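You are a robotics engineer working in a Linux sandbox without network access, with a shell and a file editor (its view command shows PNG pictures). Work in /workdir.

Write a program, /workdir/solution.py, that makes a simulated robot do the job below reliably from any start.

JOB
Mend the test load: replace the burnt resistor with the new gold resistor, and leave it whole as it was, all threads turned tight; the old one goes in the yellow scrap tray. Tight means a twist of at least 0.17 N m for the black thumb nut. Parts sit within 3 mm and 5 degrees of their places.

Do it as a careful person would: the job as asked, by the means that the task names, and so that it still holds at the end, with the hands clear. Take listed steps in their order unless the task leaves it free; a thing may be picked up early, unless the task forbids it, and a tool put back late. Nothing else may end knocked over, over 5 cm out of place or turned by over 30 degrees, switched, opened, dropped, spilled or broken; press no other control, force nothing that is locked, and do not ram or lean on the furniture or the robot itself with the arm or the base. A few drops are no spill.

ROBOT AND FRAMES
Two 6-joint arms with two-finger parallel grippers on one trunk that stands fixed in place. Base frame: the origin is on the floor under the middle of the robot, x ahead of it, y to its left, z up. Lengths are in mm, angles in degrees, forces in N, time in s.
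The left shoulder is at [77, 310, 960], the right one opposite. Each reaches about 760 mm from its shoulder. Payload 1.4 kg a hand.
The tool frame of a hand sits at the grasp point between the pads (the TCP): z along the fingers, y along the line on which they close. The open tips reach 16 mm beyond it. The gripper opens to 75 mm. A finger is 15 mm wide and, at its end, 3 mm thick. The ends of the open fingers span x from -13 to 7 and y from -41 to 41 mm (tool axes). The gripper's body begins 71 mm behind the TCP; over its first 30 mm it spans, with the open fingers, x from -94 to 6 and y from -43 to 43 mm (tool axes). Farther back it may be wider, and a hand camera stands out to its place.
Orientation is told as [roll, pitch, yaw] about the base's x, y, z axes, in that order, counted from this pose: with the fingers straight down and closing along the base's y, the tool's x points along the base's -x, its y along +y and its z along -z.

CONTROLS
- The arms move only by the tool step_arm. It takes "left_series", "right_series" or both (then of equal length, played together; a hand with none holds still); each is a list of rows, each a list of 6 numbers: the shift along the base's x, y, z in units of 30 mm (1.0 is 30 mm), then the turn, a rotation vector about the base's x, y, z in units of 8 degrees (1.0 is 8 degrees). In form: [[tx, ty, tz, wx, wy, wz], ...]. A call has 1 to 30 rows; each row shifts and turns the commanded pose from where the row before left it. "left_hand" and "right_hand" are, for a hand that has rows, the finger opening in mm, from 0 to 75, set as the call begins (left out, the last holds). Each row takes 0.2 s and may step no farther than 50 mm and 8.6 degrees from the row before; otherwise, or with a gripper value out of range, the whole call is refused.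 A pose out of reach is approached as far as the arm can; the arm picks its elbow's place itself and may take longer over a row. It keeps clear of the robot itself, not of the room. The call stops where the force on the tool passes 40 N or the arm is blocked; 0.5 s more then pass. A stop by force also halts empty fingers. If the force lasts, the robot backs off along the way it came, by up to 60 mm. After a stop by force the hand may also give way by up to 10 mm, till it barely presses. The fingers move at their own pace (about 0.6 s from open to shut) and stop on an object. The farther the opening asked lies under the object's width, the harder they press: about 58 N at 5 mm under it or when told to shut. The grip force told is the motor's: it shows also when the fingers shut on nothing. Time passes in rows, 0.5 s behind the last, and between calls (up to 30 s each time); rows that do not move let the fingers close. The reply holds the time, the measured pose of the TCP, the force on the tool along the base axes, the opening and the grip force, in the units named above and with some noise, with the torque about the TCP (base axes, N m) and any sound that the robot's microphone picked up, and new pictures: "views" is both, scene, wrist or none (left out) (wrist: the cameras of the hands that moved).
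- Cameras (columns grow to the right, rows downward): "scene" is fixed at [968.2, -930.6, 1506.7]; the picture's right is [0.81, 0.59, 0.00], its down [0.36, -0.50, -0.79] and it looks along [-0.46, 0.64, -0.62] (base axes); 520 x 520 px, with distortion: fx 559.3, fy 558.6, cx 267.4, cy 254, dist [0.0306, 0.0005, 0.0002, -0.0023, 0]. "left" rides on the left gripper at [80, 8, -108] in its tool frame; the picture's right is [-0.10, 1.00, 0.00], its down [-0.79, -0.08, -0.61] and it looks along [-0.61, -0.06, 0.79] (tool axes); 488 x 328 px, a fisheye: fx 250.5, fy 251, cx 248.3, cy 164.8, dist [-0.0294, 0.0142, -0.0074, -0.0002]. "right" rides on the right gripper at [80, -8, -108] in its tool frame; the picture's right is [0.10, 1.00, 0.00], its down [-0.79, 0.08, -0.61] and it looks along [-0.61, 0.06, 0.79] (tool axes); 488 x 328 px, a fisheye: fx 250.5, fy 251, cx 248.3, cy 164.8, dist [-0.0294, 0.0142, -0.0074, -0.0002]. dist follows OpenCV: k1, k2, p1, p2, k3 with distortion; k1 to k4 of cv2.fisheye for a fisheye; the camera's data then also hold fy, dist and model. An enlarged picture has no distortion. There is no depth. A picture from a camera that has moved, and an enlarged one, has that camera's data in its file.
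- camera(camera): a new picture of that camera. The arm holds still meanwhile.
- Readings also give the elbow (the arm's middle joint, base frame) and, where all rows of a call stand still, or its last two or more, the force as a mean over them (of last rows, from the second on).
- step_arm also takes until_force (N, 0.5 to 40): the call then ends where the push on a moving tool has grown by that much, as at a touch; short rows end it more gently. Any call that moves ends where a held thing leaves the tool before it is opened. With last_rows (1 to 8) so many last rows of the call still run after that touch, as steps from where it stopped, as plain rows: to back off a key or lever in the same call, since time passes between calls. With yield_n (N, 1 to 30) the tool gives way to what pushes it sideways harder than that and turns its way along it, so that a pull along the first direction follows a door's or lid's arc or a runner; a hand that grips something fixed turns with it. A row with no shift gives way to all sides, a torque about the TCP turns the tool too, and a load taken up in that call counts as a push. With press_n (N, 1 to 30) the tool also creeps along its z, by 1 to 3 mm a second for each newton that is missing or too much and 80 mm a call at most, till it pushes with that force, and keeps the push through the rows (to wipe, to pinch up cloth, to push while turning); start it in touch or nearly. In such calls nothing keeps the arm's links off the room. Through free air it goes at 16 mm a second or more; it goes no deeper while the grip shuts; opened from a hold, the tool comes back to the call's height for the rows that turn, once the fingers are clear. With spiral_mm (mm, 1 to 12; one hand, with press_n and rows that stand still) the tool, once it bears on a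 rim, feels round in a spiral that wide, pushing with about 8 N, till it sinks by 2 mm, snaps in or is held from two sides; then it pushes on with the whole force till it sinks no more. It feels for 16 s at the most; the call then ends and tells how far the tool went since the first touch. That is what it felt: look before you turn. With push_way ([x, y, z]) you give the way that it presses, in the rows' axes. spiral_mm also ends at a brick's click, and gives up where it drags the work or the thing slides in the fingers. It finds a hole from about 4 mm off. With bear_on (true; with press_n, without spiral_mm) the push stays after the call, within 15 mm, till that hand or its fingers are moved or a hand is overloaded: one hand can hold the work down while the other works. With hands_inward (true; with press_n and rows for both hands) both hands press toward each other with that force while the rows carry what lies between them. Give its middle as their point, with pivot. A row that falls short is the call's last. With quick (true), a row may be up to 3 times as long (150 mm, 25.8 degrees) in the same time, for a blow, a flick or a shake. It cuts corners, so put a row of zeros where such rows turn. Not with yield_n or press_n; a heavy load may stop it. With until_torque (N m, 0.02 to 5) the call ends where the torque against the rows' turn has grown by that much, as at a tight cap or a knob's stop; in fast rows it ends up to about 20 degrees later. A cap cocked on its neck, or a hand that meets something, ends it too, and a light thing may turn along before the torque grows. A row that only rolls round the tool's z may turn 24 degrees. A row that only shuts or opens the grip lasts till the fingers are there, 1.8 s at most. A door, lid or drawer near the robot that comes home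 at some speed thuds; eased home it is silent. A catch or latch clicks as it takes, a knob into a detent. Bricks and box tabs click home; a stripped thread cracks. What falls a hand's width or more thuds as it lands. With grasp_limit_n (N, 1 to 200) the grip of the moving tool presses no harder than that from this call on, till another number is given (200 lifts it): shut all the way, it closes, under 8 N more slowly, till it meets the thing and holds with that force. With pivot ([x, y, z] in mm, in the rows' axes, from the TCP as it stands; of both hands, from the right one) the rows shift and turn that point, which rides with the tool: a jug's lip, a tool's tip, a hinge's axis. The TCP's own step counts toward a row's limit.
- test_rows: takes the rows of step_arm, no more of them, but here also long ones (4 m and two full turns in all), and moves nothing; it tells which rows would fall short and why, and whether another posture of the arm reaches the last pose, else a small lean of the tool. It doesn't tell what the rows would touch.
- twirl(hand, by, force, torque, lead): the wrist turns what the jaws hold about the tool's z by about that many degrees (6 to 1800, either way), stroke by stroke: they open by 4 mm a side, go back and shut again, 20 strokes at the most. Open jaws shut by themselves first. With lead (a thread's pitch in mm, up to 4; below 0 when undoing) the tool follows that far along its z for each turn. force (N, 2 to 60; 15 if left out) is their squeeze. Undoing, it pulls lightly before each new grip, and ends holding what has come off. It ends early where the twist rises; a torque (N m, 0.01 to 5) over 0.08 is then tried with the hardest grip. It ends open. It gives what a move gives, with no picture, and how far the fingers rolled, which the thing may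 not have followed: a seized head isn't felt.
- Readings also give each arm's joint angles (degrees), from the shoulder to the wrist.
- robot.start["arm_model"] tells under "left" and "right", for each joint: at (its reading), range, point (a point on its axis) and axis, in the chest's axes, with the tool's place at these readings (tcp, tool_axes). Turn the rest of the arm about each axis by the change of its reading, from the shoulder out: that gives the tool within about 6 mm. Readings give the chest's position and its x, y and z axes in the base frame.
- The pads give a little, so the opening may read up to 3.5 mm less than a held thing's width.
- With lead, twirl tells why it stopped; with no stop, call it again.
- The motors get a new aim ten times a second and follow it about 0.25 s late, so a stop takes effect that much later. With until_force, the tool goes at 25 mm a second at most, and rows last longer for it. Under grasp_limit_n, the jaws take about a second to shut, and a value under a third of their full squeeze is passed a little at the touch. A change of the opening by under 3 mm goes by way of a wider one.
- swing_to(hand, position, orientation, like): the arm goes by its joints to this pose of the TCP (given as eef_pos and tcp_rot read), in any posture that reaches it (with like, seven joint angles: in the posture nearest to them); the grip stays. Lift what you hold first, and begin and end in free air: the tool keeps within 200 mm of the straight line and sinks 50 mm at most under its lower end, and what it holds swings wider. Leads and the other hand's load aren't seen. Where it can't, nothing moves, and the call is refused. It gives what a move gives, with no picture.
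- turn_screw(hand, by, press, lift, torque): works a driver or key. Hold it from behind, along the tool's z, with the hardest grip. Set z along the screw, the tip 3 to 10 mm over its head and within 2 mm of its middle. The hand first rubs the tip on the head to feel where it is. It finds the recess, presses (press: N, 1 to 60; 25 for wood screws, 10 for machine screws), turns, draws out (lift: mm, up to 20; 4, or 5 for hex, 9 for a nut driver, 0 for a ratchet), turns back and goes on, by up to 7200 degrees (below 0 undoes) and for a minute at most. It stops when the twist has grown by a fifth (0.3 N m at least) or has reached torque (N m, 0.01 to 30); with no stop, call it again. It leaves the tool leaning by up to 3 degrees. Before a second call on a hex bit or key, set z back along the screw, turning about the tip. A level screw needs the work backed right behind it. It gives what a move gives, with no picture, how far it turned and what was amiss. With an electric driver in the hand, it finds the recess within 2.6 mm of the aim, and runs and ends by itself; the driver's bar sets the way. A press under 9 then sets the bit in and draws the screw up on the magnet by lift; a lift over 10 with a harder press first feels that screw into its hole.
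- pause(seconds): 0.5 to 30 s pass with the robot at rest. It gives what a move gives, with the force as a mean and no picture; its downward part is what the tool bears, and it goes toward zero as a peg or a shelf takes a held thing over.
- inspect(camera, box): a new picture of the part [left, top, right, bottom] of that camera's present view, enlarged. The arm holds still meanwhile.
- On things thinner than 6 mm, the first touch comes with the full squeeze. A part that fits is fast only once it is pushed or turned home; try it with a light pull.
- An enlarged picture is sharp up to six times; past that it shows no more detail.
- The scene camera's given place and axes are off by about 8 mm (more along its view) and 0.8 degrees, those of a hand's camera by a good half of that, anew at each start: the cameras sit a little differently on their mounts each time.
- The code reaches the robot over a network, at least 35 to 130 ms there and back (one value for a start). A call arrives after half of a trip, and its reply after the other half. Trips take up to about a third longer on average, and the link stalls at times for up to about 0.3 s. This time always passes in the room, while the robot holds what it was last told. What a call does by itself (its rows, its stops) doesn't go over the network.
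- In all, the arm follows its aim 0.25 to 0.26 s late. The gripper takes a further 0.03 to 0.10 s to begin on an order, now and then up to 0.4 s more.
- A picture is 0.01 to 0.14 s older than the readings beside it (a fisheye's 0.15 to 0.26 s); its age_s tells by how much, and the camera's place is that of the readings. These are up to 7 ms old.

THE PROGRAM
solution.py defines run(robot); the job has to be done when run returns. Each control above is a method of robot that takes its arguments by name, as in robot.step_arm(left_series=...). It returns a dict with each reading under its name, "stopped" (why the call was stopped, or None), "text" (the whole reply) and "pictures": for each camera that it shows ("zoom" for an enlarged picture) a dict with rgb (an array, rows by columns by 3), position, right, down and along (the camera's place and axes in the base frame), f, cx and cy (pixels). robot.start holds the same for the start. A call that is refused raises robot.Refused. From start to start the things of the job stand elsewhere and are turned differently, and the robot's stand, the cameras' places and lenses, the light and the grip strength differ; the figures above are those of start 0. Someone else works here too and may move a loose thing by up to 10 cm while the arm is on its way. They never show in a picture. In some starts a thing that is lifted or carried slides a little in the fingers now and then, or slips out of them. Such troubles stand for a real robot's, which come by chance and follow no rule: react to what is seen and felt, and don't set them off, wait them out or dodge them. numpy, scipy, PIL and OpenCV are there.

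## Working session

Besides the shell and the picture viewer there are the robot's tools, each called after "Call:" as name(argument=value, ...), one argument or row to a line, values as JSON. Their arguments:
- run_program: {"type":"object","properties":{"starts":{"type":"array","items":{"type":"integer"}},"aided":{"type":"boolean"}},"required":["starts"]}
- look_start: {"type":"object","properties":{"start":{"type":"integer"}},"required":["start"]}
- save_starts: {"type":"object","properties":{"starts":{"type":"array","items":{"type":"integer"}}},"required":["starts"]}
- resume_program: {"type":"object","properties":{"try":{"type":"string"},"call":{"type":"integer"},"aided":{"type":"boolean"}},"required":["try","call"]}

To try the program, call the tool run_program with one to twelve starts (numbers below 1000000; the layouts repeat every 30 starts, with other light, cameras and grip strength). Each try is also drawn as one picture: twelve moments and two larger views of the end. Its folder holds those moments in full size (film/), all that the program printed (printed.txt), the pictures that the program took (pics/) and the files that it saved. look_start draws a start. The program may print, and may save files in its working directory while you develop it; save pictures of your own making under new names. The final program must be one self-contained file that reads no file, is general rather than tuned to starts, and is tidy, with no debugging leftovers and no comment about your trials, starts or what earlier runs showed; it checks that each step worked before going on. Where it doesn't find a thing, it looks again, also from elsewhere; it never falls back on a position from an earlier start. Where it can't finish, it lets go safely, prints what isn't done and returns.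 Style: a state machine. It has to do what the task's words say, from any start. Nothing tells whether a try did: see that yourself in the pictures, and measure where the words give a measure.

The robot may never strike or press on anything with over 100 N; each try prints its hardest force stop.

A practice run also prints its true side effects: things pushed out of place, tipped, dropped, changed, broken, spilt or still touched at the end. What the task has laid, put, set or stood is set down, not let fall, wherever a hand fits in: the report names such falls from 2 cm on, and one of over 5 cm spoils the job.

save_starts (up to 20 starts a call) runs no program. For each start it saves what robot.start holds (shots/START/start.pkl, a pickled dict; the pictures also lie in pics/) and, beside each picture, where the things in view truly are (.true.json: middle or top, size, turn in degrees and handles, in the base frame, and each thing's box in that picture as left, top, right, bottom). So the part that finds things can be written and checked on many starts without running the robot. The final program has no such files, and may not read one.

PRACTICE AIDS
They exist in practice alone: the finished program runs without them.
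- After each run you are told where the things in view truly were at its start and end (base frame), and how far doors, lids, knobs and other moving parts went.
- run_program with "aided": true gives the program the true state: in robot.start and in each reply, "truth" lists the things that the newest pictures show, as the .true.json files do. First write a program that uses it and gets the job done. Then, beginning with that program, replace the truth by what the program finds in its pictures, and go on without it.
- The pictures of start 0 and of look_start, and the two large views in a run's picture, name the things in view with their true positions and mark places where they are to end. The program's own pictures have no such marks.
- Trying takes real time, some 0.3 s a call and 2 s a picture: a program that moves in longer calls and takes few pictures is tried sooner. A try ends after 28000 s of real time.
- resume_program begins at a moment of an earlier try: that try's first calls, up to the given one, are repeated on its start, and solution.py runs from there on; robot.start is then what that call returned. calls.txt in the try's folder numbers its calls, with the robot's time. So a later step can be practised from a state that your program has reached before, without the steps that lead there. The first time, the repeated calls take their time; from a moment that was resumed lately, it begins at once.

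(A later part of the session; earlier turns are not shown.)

Call:
run_program(
  starts=[34,38,41,42,45,46,48,50,51,53,56,57],
  aided=true,
)

```text
start 34: the program ran to its end; ended at 1242 s after 740 calls; force stops 0; side effects: none; picture: runs/019_start34/film.png
truly, at the start (base frame, mm): red vented cover middle [510.0, 150.0, 864.0], turned -90.0 degrees; gold resistor middle [510.0, 192.0, 826.0], turned -90.0 degrees; gold resistor middle [430.0, 177.0, 818.0], turned 30.0 degrees; gold resistor middle [510.0, 108.0, 826.0], turned -90.0 degrees; black thumb nut middle [510.0, 222.0, 863.0], turned -90.0 degrees; black thumb nut middle [510.0, 78.0, 863.0], turned -90.0 degrees; burnt resistor middle [510.0, 150.0, 826.0], turned -90.0 degrees; scrap tray top [510.0, -25.0, 812.0], turned -90.0 degrees; test load leaflet middle [488.0, -409.0, 933.0], turned -91.0 degrees; flux pen middle [626.0, -235.0, 806.0], turned -88.0 degrees; yellow scrap tray middle [510.0, -25.0, 821.0], turned -90.0 degrees; blue heat mat middle [700.0, -235.0, 801.0], turned -90.0 degrees; blue repair board middle [705.0, -235.0, 804.0], turned -90.0 degrees; flux brush middle [681.0, -103.0, 806.0], turned -10.0 degrees
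truly, at the end (base frame, mm): black heat sink middle [511.0, 150.0, 844.0], turned -90.0 degrees; red vented cover middle [511.0, 150.0, 864.0], turned -90.0 degrees; gold resistor middle [510.0, 192.0, 826.0], turned -90.0 degrees; gold resistor middle [510.0, 150.0, 826.0], turned -90.0 degrees; gold resistor middle [510.0, 108.0, 826.0], turned -90.0 degrees; black thumb nut middle [511.0, 222.0, 863.0], turned -43.0 degrees; black thumb nut middle [510.0, 78.0, 863.0], turned 5.0 degrees; burnt resistor middle [512.0, -30.0, 822.0], turned -120.0 degrees; scrap tray top [510.0, -25.0, 812.0], turned -90.0 degrees; test load case middle [510.0, 150.0, 835.0], turned -90.0 degrees; test load leaflet middle [488.0, -409.0, 933.0], turned -91.0 degrees; teal kit board middle [500.0, 150.0, 806.0], turned -90.0 degrees; yellow scrap tray middle [510.0, -25.0, 821.0], turned -90.0 degrees; flux pen middle [626.0, -235.0, 806.0], turned -88.0 degrees; coin cell marked C middle [665.0, 378.0, 802.0], turned 30.0 degrees; coin cell marked B middle [653.0, 414.0, 802.0], turned 30.0 degrees
truly, parts that move: tester contact arm turns from -40 (shut) to 0 (open) degrees: -40 at the start, -40 to -40 on the way, -40 at the end; power source slide switch slides from 0 (shut) to 3 (open) mm: 0 at the start, 0 to 0 on the way, 0 at the end
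The test load is mended.

start 38: the program ran to its end; ended at 1139 s after 720 calls; force stops 0; side effects: none; picture: runs/019_start38/film.png
truly, at the start (base frame, mm): black heat sink middle [410.0, 150.0, 844.0], turned -90.0 degrees; red vented cover middle [410.0, 150.0, 864.0], turned -90.0 degrees; gold resistor middle [410.0, 192.0, 826.0], turned -90.0 degrees; gold resistor middle [292.0, 111.0, 809.0], turned 177.0 degrees; gold resistor middle [410.0, 108.0, 826.0], turned -90.0 degrees; black thumb nut middle [410.0, 222.0, 863.0], turned -90.0 degrees; black thumb nut middle [410.0, 78.0, 863.0], turned -90.0 degrees; burnt resistor middle [410.0, 150.0, 826.0], turned -90.0 degrees; scrap tray top [410.0, -25.0, 812.0], turned -90.0 degrees; test load leaflet middle [388.0, -417.0, 933.0], turned -89.0 degrees; test load case middle [410.0, 150.0, 835.0], turned -90.0 degrees; teal kit board middle [400.0, 150.0, 806.0], turned -90.0 degrees; yellow scrap tray middle [410.0, -25.0, 821.0], turned -90.0 degrees; flux pen middle [526.0, -235.0, 806.0], turned -88.0 degrees
truly, at the end (base frame, mm): black heat sink middle [411.0, 149.0, 844.0], turned -90.0 degrees; red vented cover middle [411.0, 148.0, 864.0], turned -90.0 degrees; gold resistor middle [411.0, 191.0, 826.0], turned -90.0 degrees; gold resistor middle [411.0, 149.0, 826.0], turned -90.0 degrees; gold resistor middle [411.0, 107.0, 826.0], turned -90.0 degrees; black thumb nut middle [411.0, 221.0, 863.0], turned 78.0 degrees; black thumb nut middle [411.0, 77.0, 863.0], turned 35.0 degrees; burnt resistor middle [412.0, -29.0, 822.0], turned -136.0 degrees; scrap tray top [410.0, -25.0, 812.0], turned -90.0 degrees; test load case middle [411.0, 149.0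, 835.0], turned -90.0 degrees; teal kit board middle [400.0, 150.0, 806.0], turned -90.0 degrees; test load leaflet middle [388.0, -417.0, 933.0], turned -89.0 degrees; yellow scrap tray middle [410.0, -25.0, 821.0], turned -90.0 degrees; coin cell marked C middle [565.0, 378.0, 802.0], turned 30.0 degrees; coin cell marked B middle [553.0, 414.0, 802.0], turned 30.0 degrees; dark red radio development board middle [698.0, 155.0, 808.0], turned 2.0 degrees
truly, parts that move: power source slide switch slides from 0 (shut) to 3 (open) mm: 0 at the start, 0 to 0 on the way, 0 at the end; tester contact arm turns from -40 (shut) to 0 (open) degrees: -40 at the start, -40 to -40 on the way, -40 at the end; BTN1 button slides from 0 (shut) to 1 (open) mm: -0 at the start, -0 to -0 on the way, -0 at the end
The test load is mended.

start 41: the program ran to its end; ended at 1517 s after 959 calls; force stops 0; side effects: none; picture: runs/019_start41/film.png
truly, at the start (base frame, mm): black heat sink middle [410.0, 0.0, 844.0], turned -90.0 degrees; red vented cover middle [410.0, 0.0, 864.0], turned -90.0 degrees; gold resistor middle [410.0, 42.0, 826.0], turned -90.0 degrees; gold resistor middle [476.0, 167.0, 818.0], turned 16.0 degrees; gold resistor middle [410.0, -42.0, 826.0], turned -90.0 degrees; black thumb nut middle [410.0, 72.0, 863.0], turned -90.0 degrees; black thumb nut middle [410.0, -72.0, 863.0], turned -90.0 degrees; burnt resistor middle [410.0, 0.0, 826.0], turned -90.0 degrees; scrap tray top [410.0, -175.0, 812.0], turned -90.0 degrees; test load case middle [410.0, 0.0, 835.0], turned -90.0 degrees; yellow scrap tray middle [410.0, -175.0, 821.0], turned -90.0 degrees; teal kit board middle [400.0, 0.0, 806.0], turned -90.0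 degrees; coin cell marked C middle [565.0, 228.0, 802.0], turned 30.0 degrees; coin cell marked B middle [553.0, 264.0, 802.0], turned 30.0 degrees; coin cell marked A middle [565.0, 300.0, 802.0], turned 30.0 degrees; flux brush middle [581.0, -254.0, 806.0], turned -10.0 degrees
truly, at the end (base frame, mm): black heat sink middle [411.0, 0.0, 844.0], turned -90.0 degrees; red vented cover middle [410.0, -2.0, 864.0], turned -90.0 degrees; gold resistor middle [410.0, 41.0, 826.0], turned -90.0 degrees; gold resistor middle [410.0, -1.0, 826.0], turned -90.0 degrees; gold resistor middle [410.0, -43.0, 826.0], turned -90.0 degrees; black thumb nut middle [410.0, 71.0, 863.0], turned 36.0 degrees; black thumb nut middle [410.0, -73.0, 863.0], turned 44.0 degrees; burnt resistor middle [412.0, -181.0, 822.0], turned -150.0 degrees; scrap tray top [410.0, -175.0, 812.0], turned -90.0 degrees; test load case middle [410.0, -1.0, 835.0], turned -90.0 degrees; teal kit board middle [400.0, 0.0, 806.0], turned -90.0 degrees; yellow scrap tray middle [410.0, -175.0, 821.0], turned -90.0 degrees; test load leaflet middle [385.0, -576.0, 933.0], turned -92.0 degrees; coin cell marked C middle [565.0, 228.0, 802.0], turned 30.0 degrees; coin cell marked B middle [553.0, 264.0, 802.0], turned 30.0 degrees; flux pen middle [526.0, -386.0, 806.0], turned -88.0 degrees
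truly, parts that move: power source slide switch slides from 0 (shut) to 3 (open) mm: 0 at the start, 0 to 0 on the way, 0 at the end; tester contact arm turns from -40 (shut) to 0 (open) degrees: -40 at the start, -40 to -40 on the way, -40 at the end; BTN0 button slides from 0 (shut) to 1 (open) mm: -0 at the start, -0 to -0 on the way, -0 at the end
Could not take off the right thumb nut: forced drop
Could not take off the cover: forced drop
The test load is mended.

start 42: the program ran to its end; ended at 1288 s after 781 calls; force stops 0; side effects: ld leaflet is still touched; picture: runs/019_start42/film.png
truly, at the start (base frame, mm): black heat sink middle [410.0, 100.0, 844.0], turned -90.0 degrees; red vented cover middle [410.0, 100.0, 864.0], turned -90.0 degrees; gold resistor middle [382.0, 269.0, 818.0], turned -105.0 degrees; black thumb nut middle [410.0, 172.0, 863.0], turned -90.0 degrees; black thumb nut middle [410.0, 28.0, 863.0], turned -90.0 degrees; scrap tray top [410.0, -75.0, 812.0], turned -90.0 degrees; flux pen middle [526.0, -285.0, 806.0], turned -88.0 degrees; flux brush middle [581.0, -153.0, 806.0], turned -10.0 degrees; yellow scrap tray middle [410.0, -75.0, 821.0], turned -90.0 degrees; blue heat mat middle [600.0, -285.0, 801.0], turned -90.0 degrees; blue repair board middle [605.0, -285.0, 804.0], turned -90.0 degrees; alcohol dispenser middle [690.0, -135.0, 842.0], turned -90.0 degrees; test load case middle [410.0, 100.0, 835.0], turned -90.0 degrees; clogged fume filter middle [730.0, -272.0, 882.0], turned -90.0 degrees; teal kit board middle [400.0, 100.0, 806.0], turned -90.0 degrees; fume fan middle [750.0, -272.0, 869.0], turned -90.0 degrees
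truly, at the end (base frame, mm): black heat sink middle [410.0, 99.0, 844.0], turned -90.0 degrees; red vented cover middle [411.0, 99.0, 864.0], turned -90.0 degrees; gold resistor middle [411.0, 142.0, 826.0], turned -90.0 degrees; gold resistor middle [411.0, 100.0, 826.0], turned -90.0 degrees; gold resistor middle [411.0, 58.0, 826.0], turned -90.0 degrees; black thumb nut middle [411.0, 172.0, 863.0], turned 61.0 degrees; black thumb nut middle [411.0, 28.0, 863.0], turned 101.0 degrees; burnt resistor middle [411.0, -79.0, 822.0], turned -135.0 degrees; scrap tray top [410.0, -75.0, 812.0], turned -90.0 degrees; test load case middle [411.0, 100.0, 835.0], turned -90.0 degrees; teal kit board middle [400.0, 100.0, 806.0], turned -90.0 degrees; test load leaflet middle [295.0, -545.0, 939.0], turned -73.0 degrees; yellow scrap tray middle [410.0, -75.0, 821.0], turned -90.0 degrees; flux pen middle [526.0, -285.0, 806.0], turned -88.0 degrees; coin cell marked C middle [565.0, 328.0, 802.0], turned 30.0 degrees; blue heat mat middle [600.0, -285.0, 801.0], turned -90.0 degrees
truly, parts that move: tester contact arm turns from -40 (shut) to 0 (open) degrees: -40 at the start, -40 to -40 on the way, -40 at the end; power source slide switch slides from 0 (shut) to 3 (open) mm: 0 at the start, 0 to 0 on the way, 0 at the end
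Could not take out the heat sink: forced drop
Could not fit the cover: forced drop
The test load is mended.

start 45: the program ran to its end; ended at 1365 s after 841 calls; force stops 0; side effects: none; picture: runs/019_start45/film.png
truly, at the start (base frame, mm): black heat sink middle [410.0, 0.0, 844.0], turned -90.0 degrees; red vented cover middle [410.0, 0.0, 864.0], turned -90.0 degrees; gold resistor middle [410.0, 42.0, 826.0], turned -90.0 degrees; gold resistor middle [439.0, 143.0, 818.0], turned -179.0 degrees; black thumb nut middle [410.0, 72.0, 863.0], turned -90.0 degrees; black thumb nut middle [410.0, -72.0, 863.0], turned -90.0 degrees; burnt resistor middle [410.0, 0.0, 826.0], turned -90.0 degrees; scrap tray top [410.0, -175.0, 812.0], turned -90.0 degrees; yellow scrap tray middle [410.0, -175.0, 821.0], turned -90.0 degrees; test load case middle [410.0, 0.0, 835.0], turned -90.0 degrees; teal kit board middle [400.0, 0.0, 806.0], turned -90.0 degrees; flux pen middle [526.0, -386.0, 806.0], turned -88.0 degrees; flux brush middle [581.0, -254.0, 806.0], turned -10.0 degrees; coin cell marked C middle [565.0, 228.0, 802.0], turned 30.0 degrees; coin cell marked B middle [553.0, 264.0, 802.0], turned 30.0 degrees; test load leaflet middle [388.0, -571.0, 933.0], turned -89.0 degrees
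truly, at the end (base frame, mm): black heat sink middle [409.0, -1.0, 844.0], turned -90.0 degrees; red vented cover middle [410.0, 0.0, 864.0], turned -91.0 degrees; gold resistor middle [410.0, 42.0, 826.0], turned -90.0 degrees; gold resistor middle [410.0, 0.0, 826.0], turned -90.0 degrees; gold resistor middle [410.0, -42.0, 826.0], turned -90.0 degrees; black thumb nut middle [410.0, 72.0, 863.0], turned -79.0 degrees; black thumb nut middle [410.0, -72.0, 863.0], turned 8.0 degrees; burnt resistor middle [412.0, -181.0, 822.0], turned -149.0 degrees; scrap tray top [410.0, -175.0, 812.0], turned -90.0 degrees; test load case middle [410.0, 0.0, 835.0], turned -90.0 degrees; teal kit board middle [400.0, 0.0, 806.0], turned -90.0 degrees; yellow scrap tray middle [410.0, -175.0, 821.0], turned -90.0 degrees; test load leaflet middle [388.0, -571.0, 933.0], turned -89.0 degrees; coin cell marked C middle [565.0, 228.0, 802.0], turned 30.0 degrees; coin cell marked B middle [553.0, 264.0, 802.0], turned 30.0 degrees; flux pen middle [526.0, -386.0, 806.0], turned -88.0 degrees
truly, parts that move: power source slide switch slides from 0 (shut) to 3 (open) mm: 0 at the start, 0 to 0 on the way, 0 at the end; BTN0 button slides from 0 (shut) to 1 (open) mm: -0 at the start, -0 to -0 on the way, -0 at the end; tester contact arm turns from -40 (shut) to 0 (open) degrees: -40 at the start, -40 to -40 on the way, -40 at the end
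Could not take off the cover: forced drop
Could not take out the heat sink: forced drop
The test load is mended.

start 46: the program ran to its end; ended at 1351 s after 805 calls; force stops 0; side effects: none; picture: runs/019_start46/film.png
truly, at the start (base frame, mm): black heat sink middle [510.0, 150.0, 844.0], turned -90.0 degrees; red vented cover middle [510.0, 150.0, 864.0], turned -90.0 degrees; gold resistor middle [510.0, 192.0, 826.0], turned -90.0 degrees; gold resistor middle [604.0, 119.0, 815.0], turned -53.0 degrees; gold resistor middle [510.0, 108.0, 826.0], turned -90.0 degrees; black thumb nut middle [510.0, 222.0, 863.0], turned -90.0 degrees; black thumb nut middle [510.0, 78.0, 863.0], turned -90.0 degrees; burnt resistor middle [510.0, 150.0, 826.0], turned -90.0 degrees; test load leaflet middle [504.0, -429.0, 933.0], turned -90.0 degrees; test load case middle [510.0, 150.0, 835.0], turned -90.0 degrees; teal kit board middle [500.0, 150.0, 806.0], turned -90.0 degrees; flux pen middle [626.0, -235.0, 806.0], turned -88.0 degrees; yellow scrap tray middle [510.0, -25.0, 821.0], turned -90.0 degrees; blue heat mat middle [700.0, -235.0, 801.0], turned -90.0 degrees; blue repair board middle [705.0, -235.0, 804.0], turned -90.0 degrees; flux brush middle [681.0, -103.0, 806.0], turned -10.0 degrees
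truly, at the end (base frame, mm): black heat sink middle [511.0, 151.0, 844.0], turned -90.0 degrees; red vented cover middle [511.0, 149.0, 864.0], turned -90.0 degrees; gold resistor middle [511.0, 192.0, 826.0], turned -90.0 degrees; gold resistor middle [510.0, 150.0, 826.0], turned -90.0 degrees; gold resistor middle [510.0, 108.0, 826.0], turned -90.0 degrees; black thumb nut middle [511.0, 222.0, 863.0], turned -35.0 degrees; black thumb nut middle [510.0, 78.0, 863.0], turned -22.0 degrees; burnt resistor middle [512.0, -29.0, 822.0], turned -135.0 degrees; scrap tray top [510.0, -25.0, 812.0], turned -90.0 degrees; test load case middle [510.0, 150.0, 835.0], turned -90.0 degrees; teal kit board middle [500.0, 150.0, 806.0], turned -90.0 degrees; test load leaflet middle [504.0, -429.0, 933.0], turned -90.0 degrees; yellow scrap tray middle [510.0, -25.0, 821.0], turned -90.0 degrees; flux pen middle [626.0, -235.0, 806.0], turned -88.0 degrees; coin cell marked C middle [665.0, 378.0, 802.0], turned 30.0 degrees; coin cell marked B middle [653.0, 414.0, 802.0], turned 30.0 degrees
truly, parts that move: development board RESET button slides from 0 (shut) to 1 (open) mm: -0 at the start, -0 to -0 on the way, -0 at the end; tester contact arm turns from -40 (shut) to 0 (open) degrees: -40 at the start, -40 to -40 on the way, -40 at the end; power source slide switch slides from 0 (shut) to 3 (open) mm: 0 at the start, 0 to 0 on the way, 0 at the end; BTN0 button slides from 0 (shut) to 1 (open) mm: -0 at the start, -0 to -0 on the way, -0 at the end; coin cell clip spring slides from 0 (shut) to 1 (open) mm: -0 at the start, -0 to -0 on the way, -0 at the end
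Could not fit the new resistor: the new resistor does not show where it should be
Could not fit the heat sink: the heat sink does not show where it should be
The test load is mended.

start 48: the program ran to its end; ended at 1274 s after 798 calls; force stops 0; side effects: none; picture: runs/019_start48/film.png
truly, at the start (base frame, mm): black heat sink middle [510.0, 100.0, 844.0], turned -90.0 degrees; red vented cover middle [510.0, 100.0, 864.0], turned -90.0 degrees; gold resistor middle [510.0, 142.0, 826.0], turned -90.0 degrees; gold resistor middle [513.0, 357.0, 809.0], turned 142.0 degrees; gold resistor middle [510.0, 58.0, 826.0], turned -90.0 degrees; black thumb nut middle [510.0, 172.0, 863.0], turned -90.0 degrees; black thumb nut middle [510.0, 28.0, 863.0], turned -90.0 degrees; burnt resistor middle [510.0, 100.0, 826.0], turned -90.0 degrees; scrap tray top [510.0, -75.0, 812.0], turned -90.0 degrees; test load case middle [510.0, 100.0, 835.0], turned -90.0 degrees; teal kit board middle [500.0, 100.0, 806.0], turned -90.0 degrees; yellow scrap tray middle [510.0, -75.0, 821.0], turned -90.0 degrees
truly, at the end (base frame, mm): black heat sink middle [510.0, 99.0, 844.0], turned -91.0 degrees; red vented cover middle [510.0, 100.0, 864.0], turned -90.0 degrees; gold resistor middle [511.0, 142.0, 826.0], turned -90.0 degrees; gold resistor middle [510.0, 100.0, 826.0], turned -90.0 degrees; gold resistor middle [510.0, 58.0, 826.0], turned -90.0 degrees; black thumb nut middle [511.0, 172.0, 863.0], turned -22.0 degrees; black thumb nut middle [510.0, 28.0, 863.0], turned -23.0 degrees; burnt resistor middle [511.0, -78.0, 822.0], turned -135.0 degrees; scrap tray top [510.0, -75.0, 812.0], turned -90.0 degrees; test load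 case middle [510.0, 100.0, 835.0], turned -90.0 degrees; teal kit board middle [500.0, 100.0, 806.0], turned -90.0 degrees; yellow scrap tray middle [510.0, -75.0, 821.0], turned -90.0 degrees; test load leaflet middle [499.0, -483.0, 933.0], turned -90.0 degrees; coin cell marked C middle [665.0, 328.0, 802.0], turned 30.0 degrees; coin cell marked B middle [653.0, 364.0, 802.0], turned 30.0 degrees; dark red radio development board middle [798.0, 104.0, 808.0], turned 2.0 degrees
truly, parts that move: tester contact arm turns from -40 (shut) to 0 (open) degrees: -40 at the start, -40 to -40 on the way, -40 at the end; HALT key slides from 0 (shut) to 2 (open) mm: -0 at the start, -0 to -0 on the way, -0 at the end; power source slide switch slides from 0 (shut) to 3 (open) mm: 0 at the start, 0 to 0 on the way, 0 at the end; BTN1 button slides from 0 (shut) to 1 (open) mm: -0 at the start, -0 to -0 on the way, -0 at the end; BTN0 button slides from 0 (shut) to 1 (open) mm: -0 at the start, -0 to -0 on the way, -0 at the end
The test load is mended.

start 50: the program ran to its end; ended at 1365 s after 870 calls; force stops 0; side effects: none; picture: runs/019_start50/film.png
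truly, at the start (base frame, mm): black heat sink middle [510.0, 100.0, 844.0], turned -90.0 degrees; red vented cover middle [510.0, 100.0, 864.0], turned -90.0 degrees; gold resistor middle [510.0, 142.0, 826.0], turned -90.0 degrees; gold resistor middle [417.0, 220.0, 818.0], turned 37.0 degrees; gold resistor middle [510.0, 58.0, 826.0], turned -90.0 degrees; black thumb nut middle [510.0, 172.0, 863.0], turned -90.0 degrees; black thumb nut middle [510.0, 28.0, 863.0], turned -90.0 degrees; burnt resistor middle [510.0, 100.0, 826.0], turned -90.0 degrees; scrap tray top [510.0, -75.0, 812.0], turned -90.0 degrees; test load leaflet middle [487.0, -433.0, 933.0], turned -88.0 degrees; yellow scrap tray middle [510.0, -75.0, 821.0], turned -90.0 degrees; test load case middle [510.0, 100.0, 835.0], turned -90.0 degrees; teal kit board middle [500.0, 100.0, 806.0], turned -90.0 degrees; flux pen middle [626.0, -285.0, 806.0], turned -88.0 degrees; blue heat mat middle [700.0, -285.0, 801.0], turned -90.0 degrees; blue repair board middle [705.0, -285.0, 804.0], turned -90.0 degrees
truly, at the end (base frame, mm): black heat sink middle [511.0, 100.0, 844.0], turned -90.0 degrees; red vented cover middle [511.0, 99.0, 864.0], turned -90.0 degrees; gold resistor middle [510.0, 141.0, 826.0], turned -90.0 degrees; gold resistor middle [510.0, 99.0, 826.0], turned -90.0 degrees; gold resistor middle [510.0, 57.0, 826.0], turned -90.0 degrees; black thumb nut middle [510.0, 171.0, 863.0], turned -72.0 degrees; black thumb nut middle [510.0, 27.0, 863.0], turned 2.0 degrees; burnt resistor middle [513.0, -81.0, 822.0], turned -135.0 degrees; scrap tray top [510.0, -75.0, 812.0], turned -90.0 degrees; test load case middle [510.0, 99.0, 835.0], turned -90.0 degrees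; teal kit board middle [500.0, 100.0, 806.0], turned -90.0 degrees; test load leaflet middle [487.0, -433.0, 933.0], turned -88.0 degrees; yellow scrap tray middle [510.0, -75.0, 821.0], turned -90.0 degrees; flux pen middle [626.0, -285.0, 806.0], turned -88.0 degrees; coin cell marked C middle [665.0, 328.0, 802.0], turned 30.0 degrees; coin cell marked B middle [653.0, 364.0, 802.0], turned 30.0 degrees
truly, parts that move: development board RESET button slides from 0 (shut) to 1 (open) mm: -0 at the start, -0 to -0 on the way, -0 at the end; BTN0 button slides from 0 (shut) to 1 (open) mm: -0 at the start, -0 to -0 on the way, -0 at the end; BTN1 button slides from 0 (shut) to 1 (open) mm: -0 at the start, -0 to -0 on the way, -0 at the end; tester contact arm turns from -40 (shut) to 0 (open) degrees: -40 at the start, -40 to -40 on the way, -40 at the end; power source slide switch slides from 0 (shut) to 3 (open) mm: 0 at the start, 0 to 0 on the way, 0 at the end
Could not fit the heat sink: forced drop
Could not fit the left thumb nut: forced drop
Could not fit the left thumb nut: there is no way to take hold of the left thumb nut
The test load is mended.

start 51: the program ran to its end; ended at 1279 s after 795 calls; force stops 0; side effects: none; picture: runs/019_start51/film.png
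truly, at the start (base frame, mm): black heat sink middle [360.0, 100.0, 844.0], turned -90.0 degrees; red vented cover middle [360.0, 100.0, 864.0], turned -90.0 degrees; gold resistor middle [360.0, 142.0, 826.0], turned -90.0 degrees; gold resistor middle [314.0, 310.0, 818.0], turned -13.0 degrees; gold resistor middle [360.0, 58.0, 826.0], turned -90.0 degrees; black thumb nut middle [360.0, 172.0, 863.0], turned -90.0 degrees; black thumb nut middle [360.0, 28.0, 863.0], turned -90.0 degrees; burnt resistor middle [360.0, 100.0, 826.0], turned -90.0 degrees; scrap tray top [360.0, -75.0, 812.0], turned -90.0 degrees; flux pen middle [476.0, -285.0, 806.0], turned -88.0 degrees; blue heat mat middle [550.0, -285.0, 801.0], turned -90.0 degrees; blue repair board middle [555.0, -285.0, 804.0], turned -90.0 degrees; flux brush middle [531.0, -153.0, 806.0], turned -10.0 degrees; clogged fume filter middle [680.0, -272.0, 882.0], turned -90.0 degrees; soldering iron cord middle [608.0, -453.0, 807.0]; fume fan middle [700.0, -272.0, 869.0], turned -90.0 degrees
truly, at the end (base frame, mm): black heat sink middle [361.0, 100.0, 844.0], turned -91.0 degrees; red vented cover middle [362.0, 99.0, 864.0], turned -90.0 degrees; gold resistor middle [361.0, 141.0, 826.0], turned -90.0 degrees; gold resistor middle [361.0, 99.0, 826.0], turned -90.0 degrees; gold resistor middle [361.0, 57.0, 826.0], turned -90.0 degrees; black thumb nut middle [361.0, 171.0, 863.0], turned 48.0 degrees; black thumb nut middle [361.0, 27.0, 863.0], turned 49.0 degrees; burnt resistor middle [359.0, -80.0, 822.0], turned -135.0 degrees; scrap tray top [361.0, -75.0, 812.0], turned -90.0 degrees; flux pen middle [476.0, -285.0, 806.0], turned -88.0 degrees; blue heat mat middle [550.0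, -285.0, 801.0], turned -90.0 degrees; blue repair board middle [555.0, -285.0, 804.0], turned -90.0 degrees; flux brush middle [531.0, -153.0, 806.0], turned -10.0 degrees; clogged fume filter middle [680.0, -272.0, 882.0], turned -90.0 degrees; test load case middle [361.0, 99.0, 835.0], turned -90.0 degrees; soldering iron cord middle [608.0, -453.0, 807.0]
truly, parts that move: tester contact arm turns from -40 (shut) to 0 (open) degrees: -40 at the start, -40 to -40 on the way, -40 at the end
Could not fit the heat sink: forced drop
Could not fit the cover: forced drop
The test load is mended.

start 53: the program ran to its end; ended at 1514 s after 945 calls; force stops 0; side effects: none; picture: runs/019_start53/film.png
truly, at the start (base frame, mm): black heat sink middle [410.0, 0.0, 844.0], turned -90.0 degrees; red vented cover middle [410.0, 0.0, 864.0], turned -90.0 degrees; gold resistor middle [410.0, 42.0, 826.0], turned -90.0 degrees; gold resistor middle [310.0, 114.0, 817.0], turned 109.0 degrees; black thumb nut middle [410.0, 72.0, 863.0], turned -90.0 degrees; black thumb nut middle [410.0, -72.0, 863.0], turned -90.0 degrees; burnt resistor middle [410.0, 0.0, 826.0], turned -90.0 degrees; scrap tray top [410.0, -175.0, 812.0], turned -90.0 degrees; yellow scrap tray middle [410.0, -175.0, 821.0], turned -90.0 degrees; test load case middle [410.0, 0.0, 835.0], turned -90.0 degrees; teal kit board middle [400.0, 0.0, 806.0], turned -90.0 degrees; flux pen middle [526.0, -386.0, 806.0], turned -88.0 degrees; flux brush middle [581.0, -254.0, 806.0], turned -10.0 degrees; coin cell marked C middle [565.0, 228.0, 802.0], turned 30.0 degrees; coin cell marked B middle [553.0, 264.0, 802.0], turned 30.0 degrees; test load leaflet middle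 [379.0, -578.0, 933.0], turned -92.0 degrees
truly, at the end (base frame, mm): black heat sink middle [410.0, 0.0, 844.0], turned -90.0 degrees; red vented cover middle [410.0, 0.0, 864.0], turned -90.0 degrees; gold resistor middle [410.0, 42.0, 826.0], turned -90.0 degrees; gold resistor middle [410.0, 0.0, 826.0], turned -91.0 degrees; gold resistor middle [410.0, -42.0, 826.0], turned -90.0 degrees; black thumb nut middle [410.0, 72.0, 863.0], turned -31.0 degrees; black thumb nut middle [410.0, -72.0, 863.0], turned -67.0 degrees; burnt resistor middle [415.0, -184.0, 822.0], turned -143.0 degrees; scrap tray top [410.0, -178.0, 812.0], turned -87.0 degrees; test load case middle [410.0, 0.0, 835.0], turned -90.0 degrees; teal kit board middle [400.0, 0.0, 806.0], turned -90.0 degrees; yellow scrap tray middle [410.0, -178.0, 821.0], turned -87.0 degrees; test load leaflet middle [379.0, -578.0, 933.0], turned -92.0 degrees; coin cell marked C middle [565.0, 228.0, 802.0], turned 30.0 degrees; coin cell marked B middle [553.0, 264.0, 802.0], turned 30.0 degrees; flux pen middle [526.0, -386.0, 806.0], turned -88.0 degrees
truly, parts that move: tester contact arm turns from -40 (shut) to 0 (open) degrees: -40 at the start, -40 to -40 on the way, -40 at the end; SAVE key slides from 0 (shut) to 2 (open) mm: -0 at the start, -0 to -0 on the way, -0 at the end; HALT key slides from 0 (shut) to 2 (open) mm: -0 at the start, -0 to -0 on the way, -0 at the end; power source slide switch slides from 0 (shut) to 3 (open) mm: 0 at the start, 0 to 0 on the way, 0 at the end
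Could not take off the right thumb nut: the arm was stopped: stopped in row 15 (left hand): the held thing left the tool; the commanded pose is now the measured one
Could not put the burnt resistor in the scrap tray: the arm was stopped: stopped in row 1 (left hand): the held thing left the tool; the commanded pose is now the measured one
Could not put the burnt resistor in the scrap tray: forced drop
Could not fit the cover: the cover does not show where it should be
Could not fit the cover: forced drop
The test load is mended.

start 56: the program ran to its end; ended at 1204 s after 718 calls; force stops 0; side effects: none; picture: runs/019_start56/film.png
truly, at the start (base frame, mm): black heat sink middle [410.0, 100.0, 844.0], turned -90.0 degrees; red vented cover middle [410.0, 100.0, 864.0], turned -90.0 degrees; gold resistor middle [410.0, 142.0, 826.0], turned -90.0 degrees; gold resistor middle [392.0, 315.0, 818.0], turned -113.0 degrees; black thumb nut middle [410.0, 172.0, 863.0], turned -90.0 degrees; black thumb nut middle [410.0, 28.0, 863.0], turned -90.0 degrees; burnt resistor middle [410.0, 100.0, 826.0], turned -90.0 degrees; scrap tray top [410.0, -75.0, 812.0], turned -90.0 degrees; yellow scrap tray middle [410.0, -75.0, 821.0], turned -90.0 degrees; test load case middle [410.0, 100.0, 835.0], turned -90.0 degrees; teal kit board middle [400.0, 100.0, 806.0], turned -90.0 degrees; coin cell marked C middle [565.0, 328.0, 802.0], turned 30.0 degrees; coin cell marked B middle [553.0, 364.0, 802.0], turned 30.0 degrees; coin cell marked A middle [565.0, 400.0, 802.0], turned 30.0 degrees; flux pen middle [526.0, -286.0, 806.0], turned -88.0 degrees; flux brush middle [581.0, -154.0, 806.0], turned -10.0 degrees
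truly, at the end (base frame, mm): black heat sink middle [411.0, 100.0, 844.0], turned -90.0 degrees; red vented cover middle [411.0, 99.0, 864.0], turned -90.0 degrees; gold resistor middle [411.0, 142.0, 826.0], turned -90.0 degrees; gold resistor middle [411.0, 100.0, 826.0], turned -90.0 degrees; gold resistor middle [411.0, 58.0, 826.0], turned -90.0 degrees; black thumb nut middle [411.0, 172.0, 863.0], turned 58.0 degrees; black thumb nut middle [411.0, 28.0, 863.0], turned 115.0 degrees; burnt resistor middle [397.0, -67.0, 822.0], turned -91.0 degrees; scrap tray top [410.0, -75.0, 812.0], turned -90.0 degrees; test load case middle [411.0, 100.0, 835.0], turned -90.0 degrees; teal kit board middle [400.0, 100.0, 806.0], turned -90.0 degrees; test load leaflet middle [385.0, -483.0, 933.0], turned -89.0 degrees; yellow scrap tray middle [410.0, -75.0, 821.0], turned -90.0 degrees; coin cell marked C middle [565.0, 328.0, 802.0], turned 30.0 degrees; coin cell marked B middle [553.0, 364.0, 802.0], turned 30.0 degrees; flux pen middle [526.0, -286.0, 806.0], turned -88.0 degrees
truly, parts that move: tester contact arm turns from -40 (shut) to 0 (open) degrees: -40 at the start, -40 to -40 on the way, -40 at the end; power source slide switch slides from 0 (shut) to 3 (open) mm: 0 at the start, 0 to 0 on the way, 0 at the end; BTN0 button slides from 0 (shut) to 1 (open) mm: -0 at the start, -0 to -0 on the way, -0 at the end
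Could not put the burnt resistor in the scrap tray: forced drop
Could not fit the new resistor: forced drop
The test load is mended.

start 57: the program ran to its end; ended at 1753 s after 1095 calls; force stops 0; side effects: none; picture: runs/019_start57/film.png
truly, at the start (base frame, mm): black heat sink middle [460.0, 100.0, 844.0], turned -90.0 degrees; red vented cover middle [460.0, 100.0, 864.0], turned -90.0 degrees; gold resistor middle [460.0, 142.0, 826.0], turned -90.0 degrees; gold resistor middle [427.0, 232.0, 818.0], turned 77.0 degrees; black thumb nut middle [460.0, 172.0, 863.0], turned -90.0 degrees; black thumb nut middle [460.0, 28.0, 863.0], turned -90.0 degrees; burnt resistor middle [460.0, 100.0, 826.0], turned -90.0 degrees; scrap tray top [460.0, -75.0, 812.0], turned -90.0 degrees; test load case middle [460.0, 100.0, 835.0], turned -90.0 degrees; teal kit board middle [450.0, 100.0, 806.0], turned -90.0 degrees; yellow scrap tray middle [460.0, -75.0, 821.0], turned -90.0 degrees; test load leaflet middle [425.0, -420.0, 933.0], turned -90.0 degrees; coin cell marked C middle [615.0, 328.0, 802.0], turned 30.0 degrees; flux pen middle [576.0, -286.0, 806.0], turned -88.0 degrees; coin cell marked B middle [603.0, 364.0, 802.0], turned 30.0 degrees; flux brush middle [631.0, -154.0, 806.0], turned -10.0 degrees
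truly, at the end (base frame, mm): black heat sink middle [461.0, 100.0, 844.0], turned -90.0 degrees; red vented cover middle [462.0, 99.0, 864.0], turned -90.0 degrees; gold resistor middle [461.0, 141.0, 826.0], turned -90.0 degrees; gold resistor middle [461.0, 99.0, 826.0], turned -90.0 degrees; gold resistor middle [461.0, 57.0, 826.0], turned -90.0 degrees; black thumb nut middle [461.0, 171.0, 863.0], turned 55.0 degrees; black thumb nut middle [461.0, 27.0, 865.0], turned 141.0 degrees; burnt resistor middle [461.0, -78.0, 822.0], turned -135.0 degrees; scrap tray top [460.0, -76.0, 812.0], turned -90.0 degrees; test load case middle [461.0, 99.0, 835.0], turned -90.0 degrees; teal kit board middle [451.0, 100.0, 806.0], turned -90.0 degrees; yellow scrap tray middle [460.0, -76.0, 821.0], turned -90.0 degrees; test load leaflet middle [425.0, -420.0, 933.0], turned -90.0 degrees; flux brush middle [631.0, -154.0, 806.0], turned -10.0 degrees; dark red radio development board middle [748.0, 104.0, 808.0], turned 2.0 degrees; radio module middle [774.0, 74.0, 817.0], turned 2.0 degrees
truly, parts that move: power source slide switch slides from 0 (shut) to 3 (open) mm: 0 at the start, 0 to 0 on the way, 0 at the end; tester contact arm turns from -40 (shut) to 0 (open) degrees: -40 at the start, -40 to -40 on the way, -40 at the end; BTN1 button slides from 0 (shut) to 1 (open) mm: -0 at the start, -0 to -0 on the way, -0 at the end; BTN0 button slides from 0 (shut) to 1 (open) mm: -0 at the start, -0 to -0 on the way, -0 at the end; coin cell clip spring slides from 0 (shut) to 1 (open) mm: -0 at the start, -0 to -0 on the way, -0 at the end
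Could not take off the left thumb nut: forced drop
Could not fit the right thumb nut: forced drop
CRASH , line 2026, in f
    if DBG.get('clock',0)>CAP or _os.path.exists('/workdir/tmp/ABORT') or _os.path.exists('ABORT'): raise RuntimeError('aborted')
                                                                                                    ^^^^^^^^^^^^^^^^^^^^^^^^^^^^^
RuntimeError: aborted
```

View /workdir/runs/019_start42/film.png

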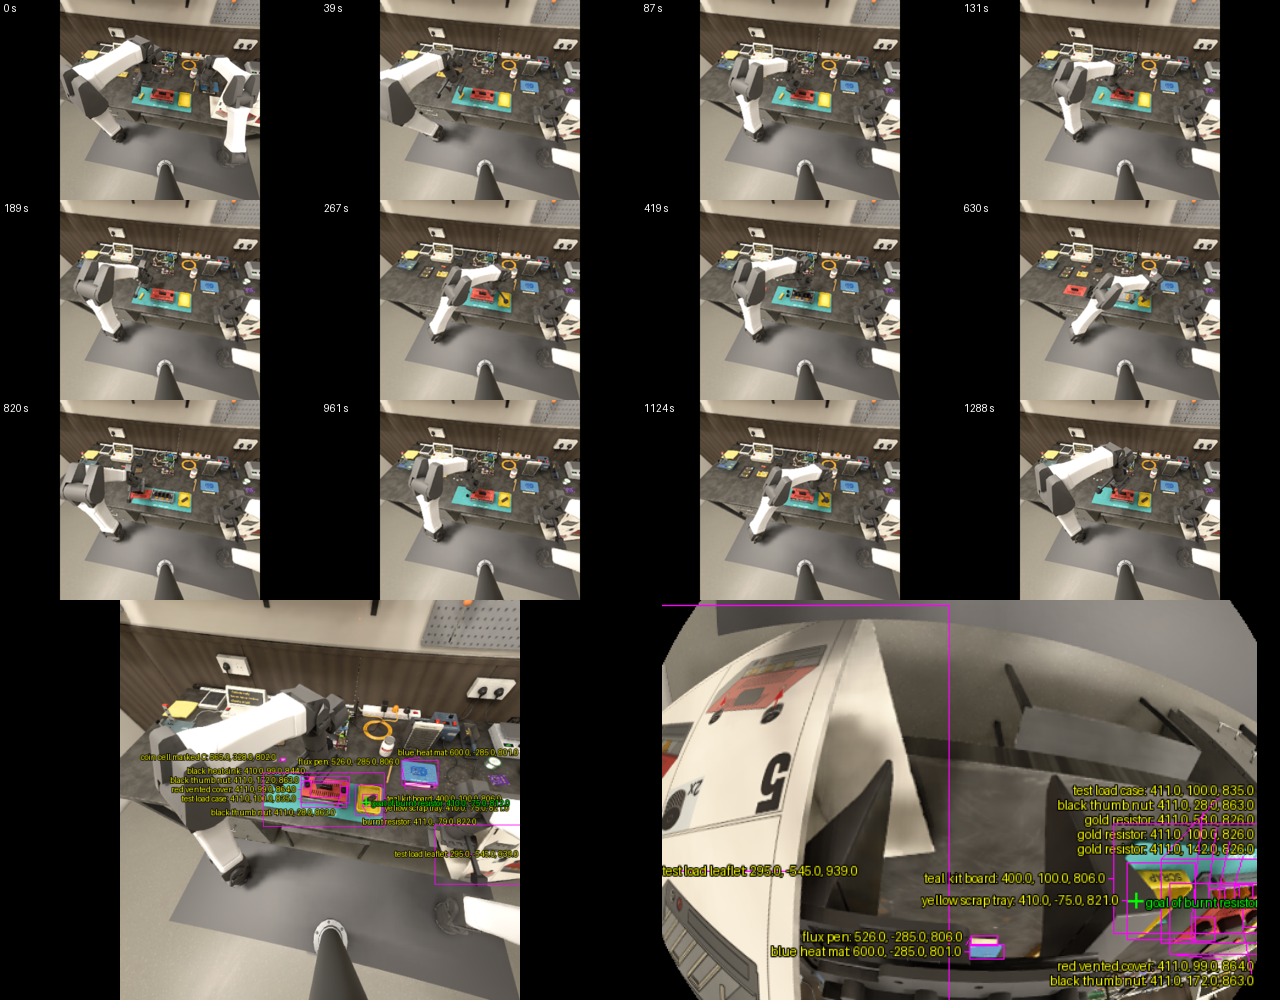

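```bash
cd /workdir; head -20 runs/019_start42/log.txt | cut -c1-250; head -8 runs/019_start42/calls.txt | cut -c1-300; ls runs/019_start42/film
```

```text
[0 0] STATE begin | move the right hand out of the way tries 0
[0 0] STATE make_room | move the right hand out of the way tries 0.25
[1 2.8]    make_room.go at [ 234.9 -300.2  863.7] [ 0.  1. -0.] err [ 2.7 -0.2 -0.1 -0.3 -0.8  0.3] F [ 3.2 -1.2 -0.6] M [-0.03  0.06  0.07] w 74.9 0.1
[1 2.8] STATE finish | move the right hand out of the way tries 0.25
[1 2.8] TRUTH [('black hea', [410.0, 100.0, 844.0], -90.0, 0), ('red vente', [410.0, 100.0, 864.0], -90.0, 0), ('gold resi', [382.0, 269.0, 818.0], -105.0, 0), ('black thu', [410.0, 172.0, 863.0], -90.0, 0), ('black thu', [410.0, 28.0, 863.0], -90.0,
[1 2.8] STATE begin | find the case tries 0
[1 2.8] STATE find_case | find the case tries 0.25
[2 4.2]    find_case.go at [ 329.3  129.3 1017.1] [-0. 16.  0.] err [-0.7 -0.7 -0.   0.  -0.  -0.2] F [ 2.6 -1.9  1.5] M [ 0.    0.03 -0.02] w 0.0 41.0
[3 4.2]   fit COVER [416.88  85.41 856.35] [-2.82 -0.95 -0.27] d [ 5.48  1.74 -7.76] sup 0.97 425
[3 4.2]   fit COVER [416.88  85.41 856.35] [-2.82 -0.96 -0.27] d [ 0. -0. -0.] sup 0.97 425
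[3 4.2] STATE finish | find the case tries 0.25
[3 4.2] TRUTH [('black hea', [410.0, 100.0, 844.0], -90.0, 0), ('red vente', [410.0, 100.0, 864.0], -90.0, 0), ('gold resi', [382.0, 269.0, 818.0], -105.0, 0), ('black thu', [410.0, 172.0, 863.0], -90.0, 0), ('black thu', [410.0, 28.0, 863.0], -90.0,
[3 4.2] STATE begin | calibrate hand and camera tries 0
[3 4.2] STATE calibrate | calibrate hand and camera tries 0.25
[4 6.0]    calibrate.go at [-18.8  40.3 170.9] [-12.   8.  -0.] err [ 1.2  0.3  0.9 -0.   0.1  0.1] F [ 0.1 -0.5  0.7] M [ 0.05 -0.02  0.01] w 59.8 0.2
[5 6.0]   fit COVER [ 0.15  1.8  50.51] [-0.14 -0.34  0.12] d [ 0.15  1.8  -1.49] sup 0.99 427
[6 9.0]    calibrate.go at [ -9.4  59.8 134.2] [-69.   8.  -0.] err [ 0.6 -0.1 -0.8 -0.2  0.1 -0.1] F [ 4.1 -0.7  1.4] M [-0.01  0.03  0.  ] w 59.8 0.1
[7 9.0]   fit COVER [-2.78 -3.63 52.46] [-0.   -0.53 -0.11] d [-2.78 -3.63  0.46] sup 0.81 340
[8 12.5]    calibrate.go at [-29.4 -20.  135.6] [ 4.  8. -0.] err [ 0.6  0.   0.6 -0.1  0.1 -0.1] F [-1.   0.2 -0.4] M [-0.05  0.01 -0.05] w 59.8 0.0
[9 12.5]   fit COVER [-1.95  0.55 50.27] [0.06 0.15 0.02] d [-1.95  0.55 -1.73] sup 0.99 384
1 2.8 s step_arm
2 4.2 s step_arm
3 4.2 s camera
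4 6.0 s step_arm
5 6.1 s inspect
6 9.0 s step_arm
7 9.0 s inspect
8 12.5 s step_arm
00_0s.png
01_39s.png
02_87s.png
03_131s.png
04_189s.png
05_267s.png
06_419s.png
07_630s.png
08_820s.png
09_961s.png
10_1124s.png
11_1288s.png
```

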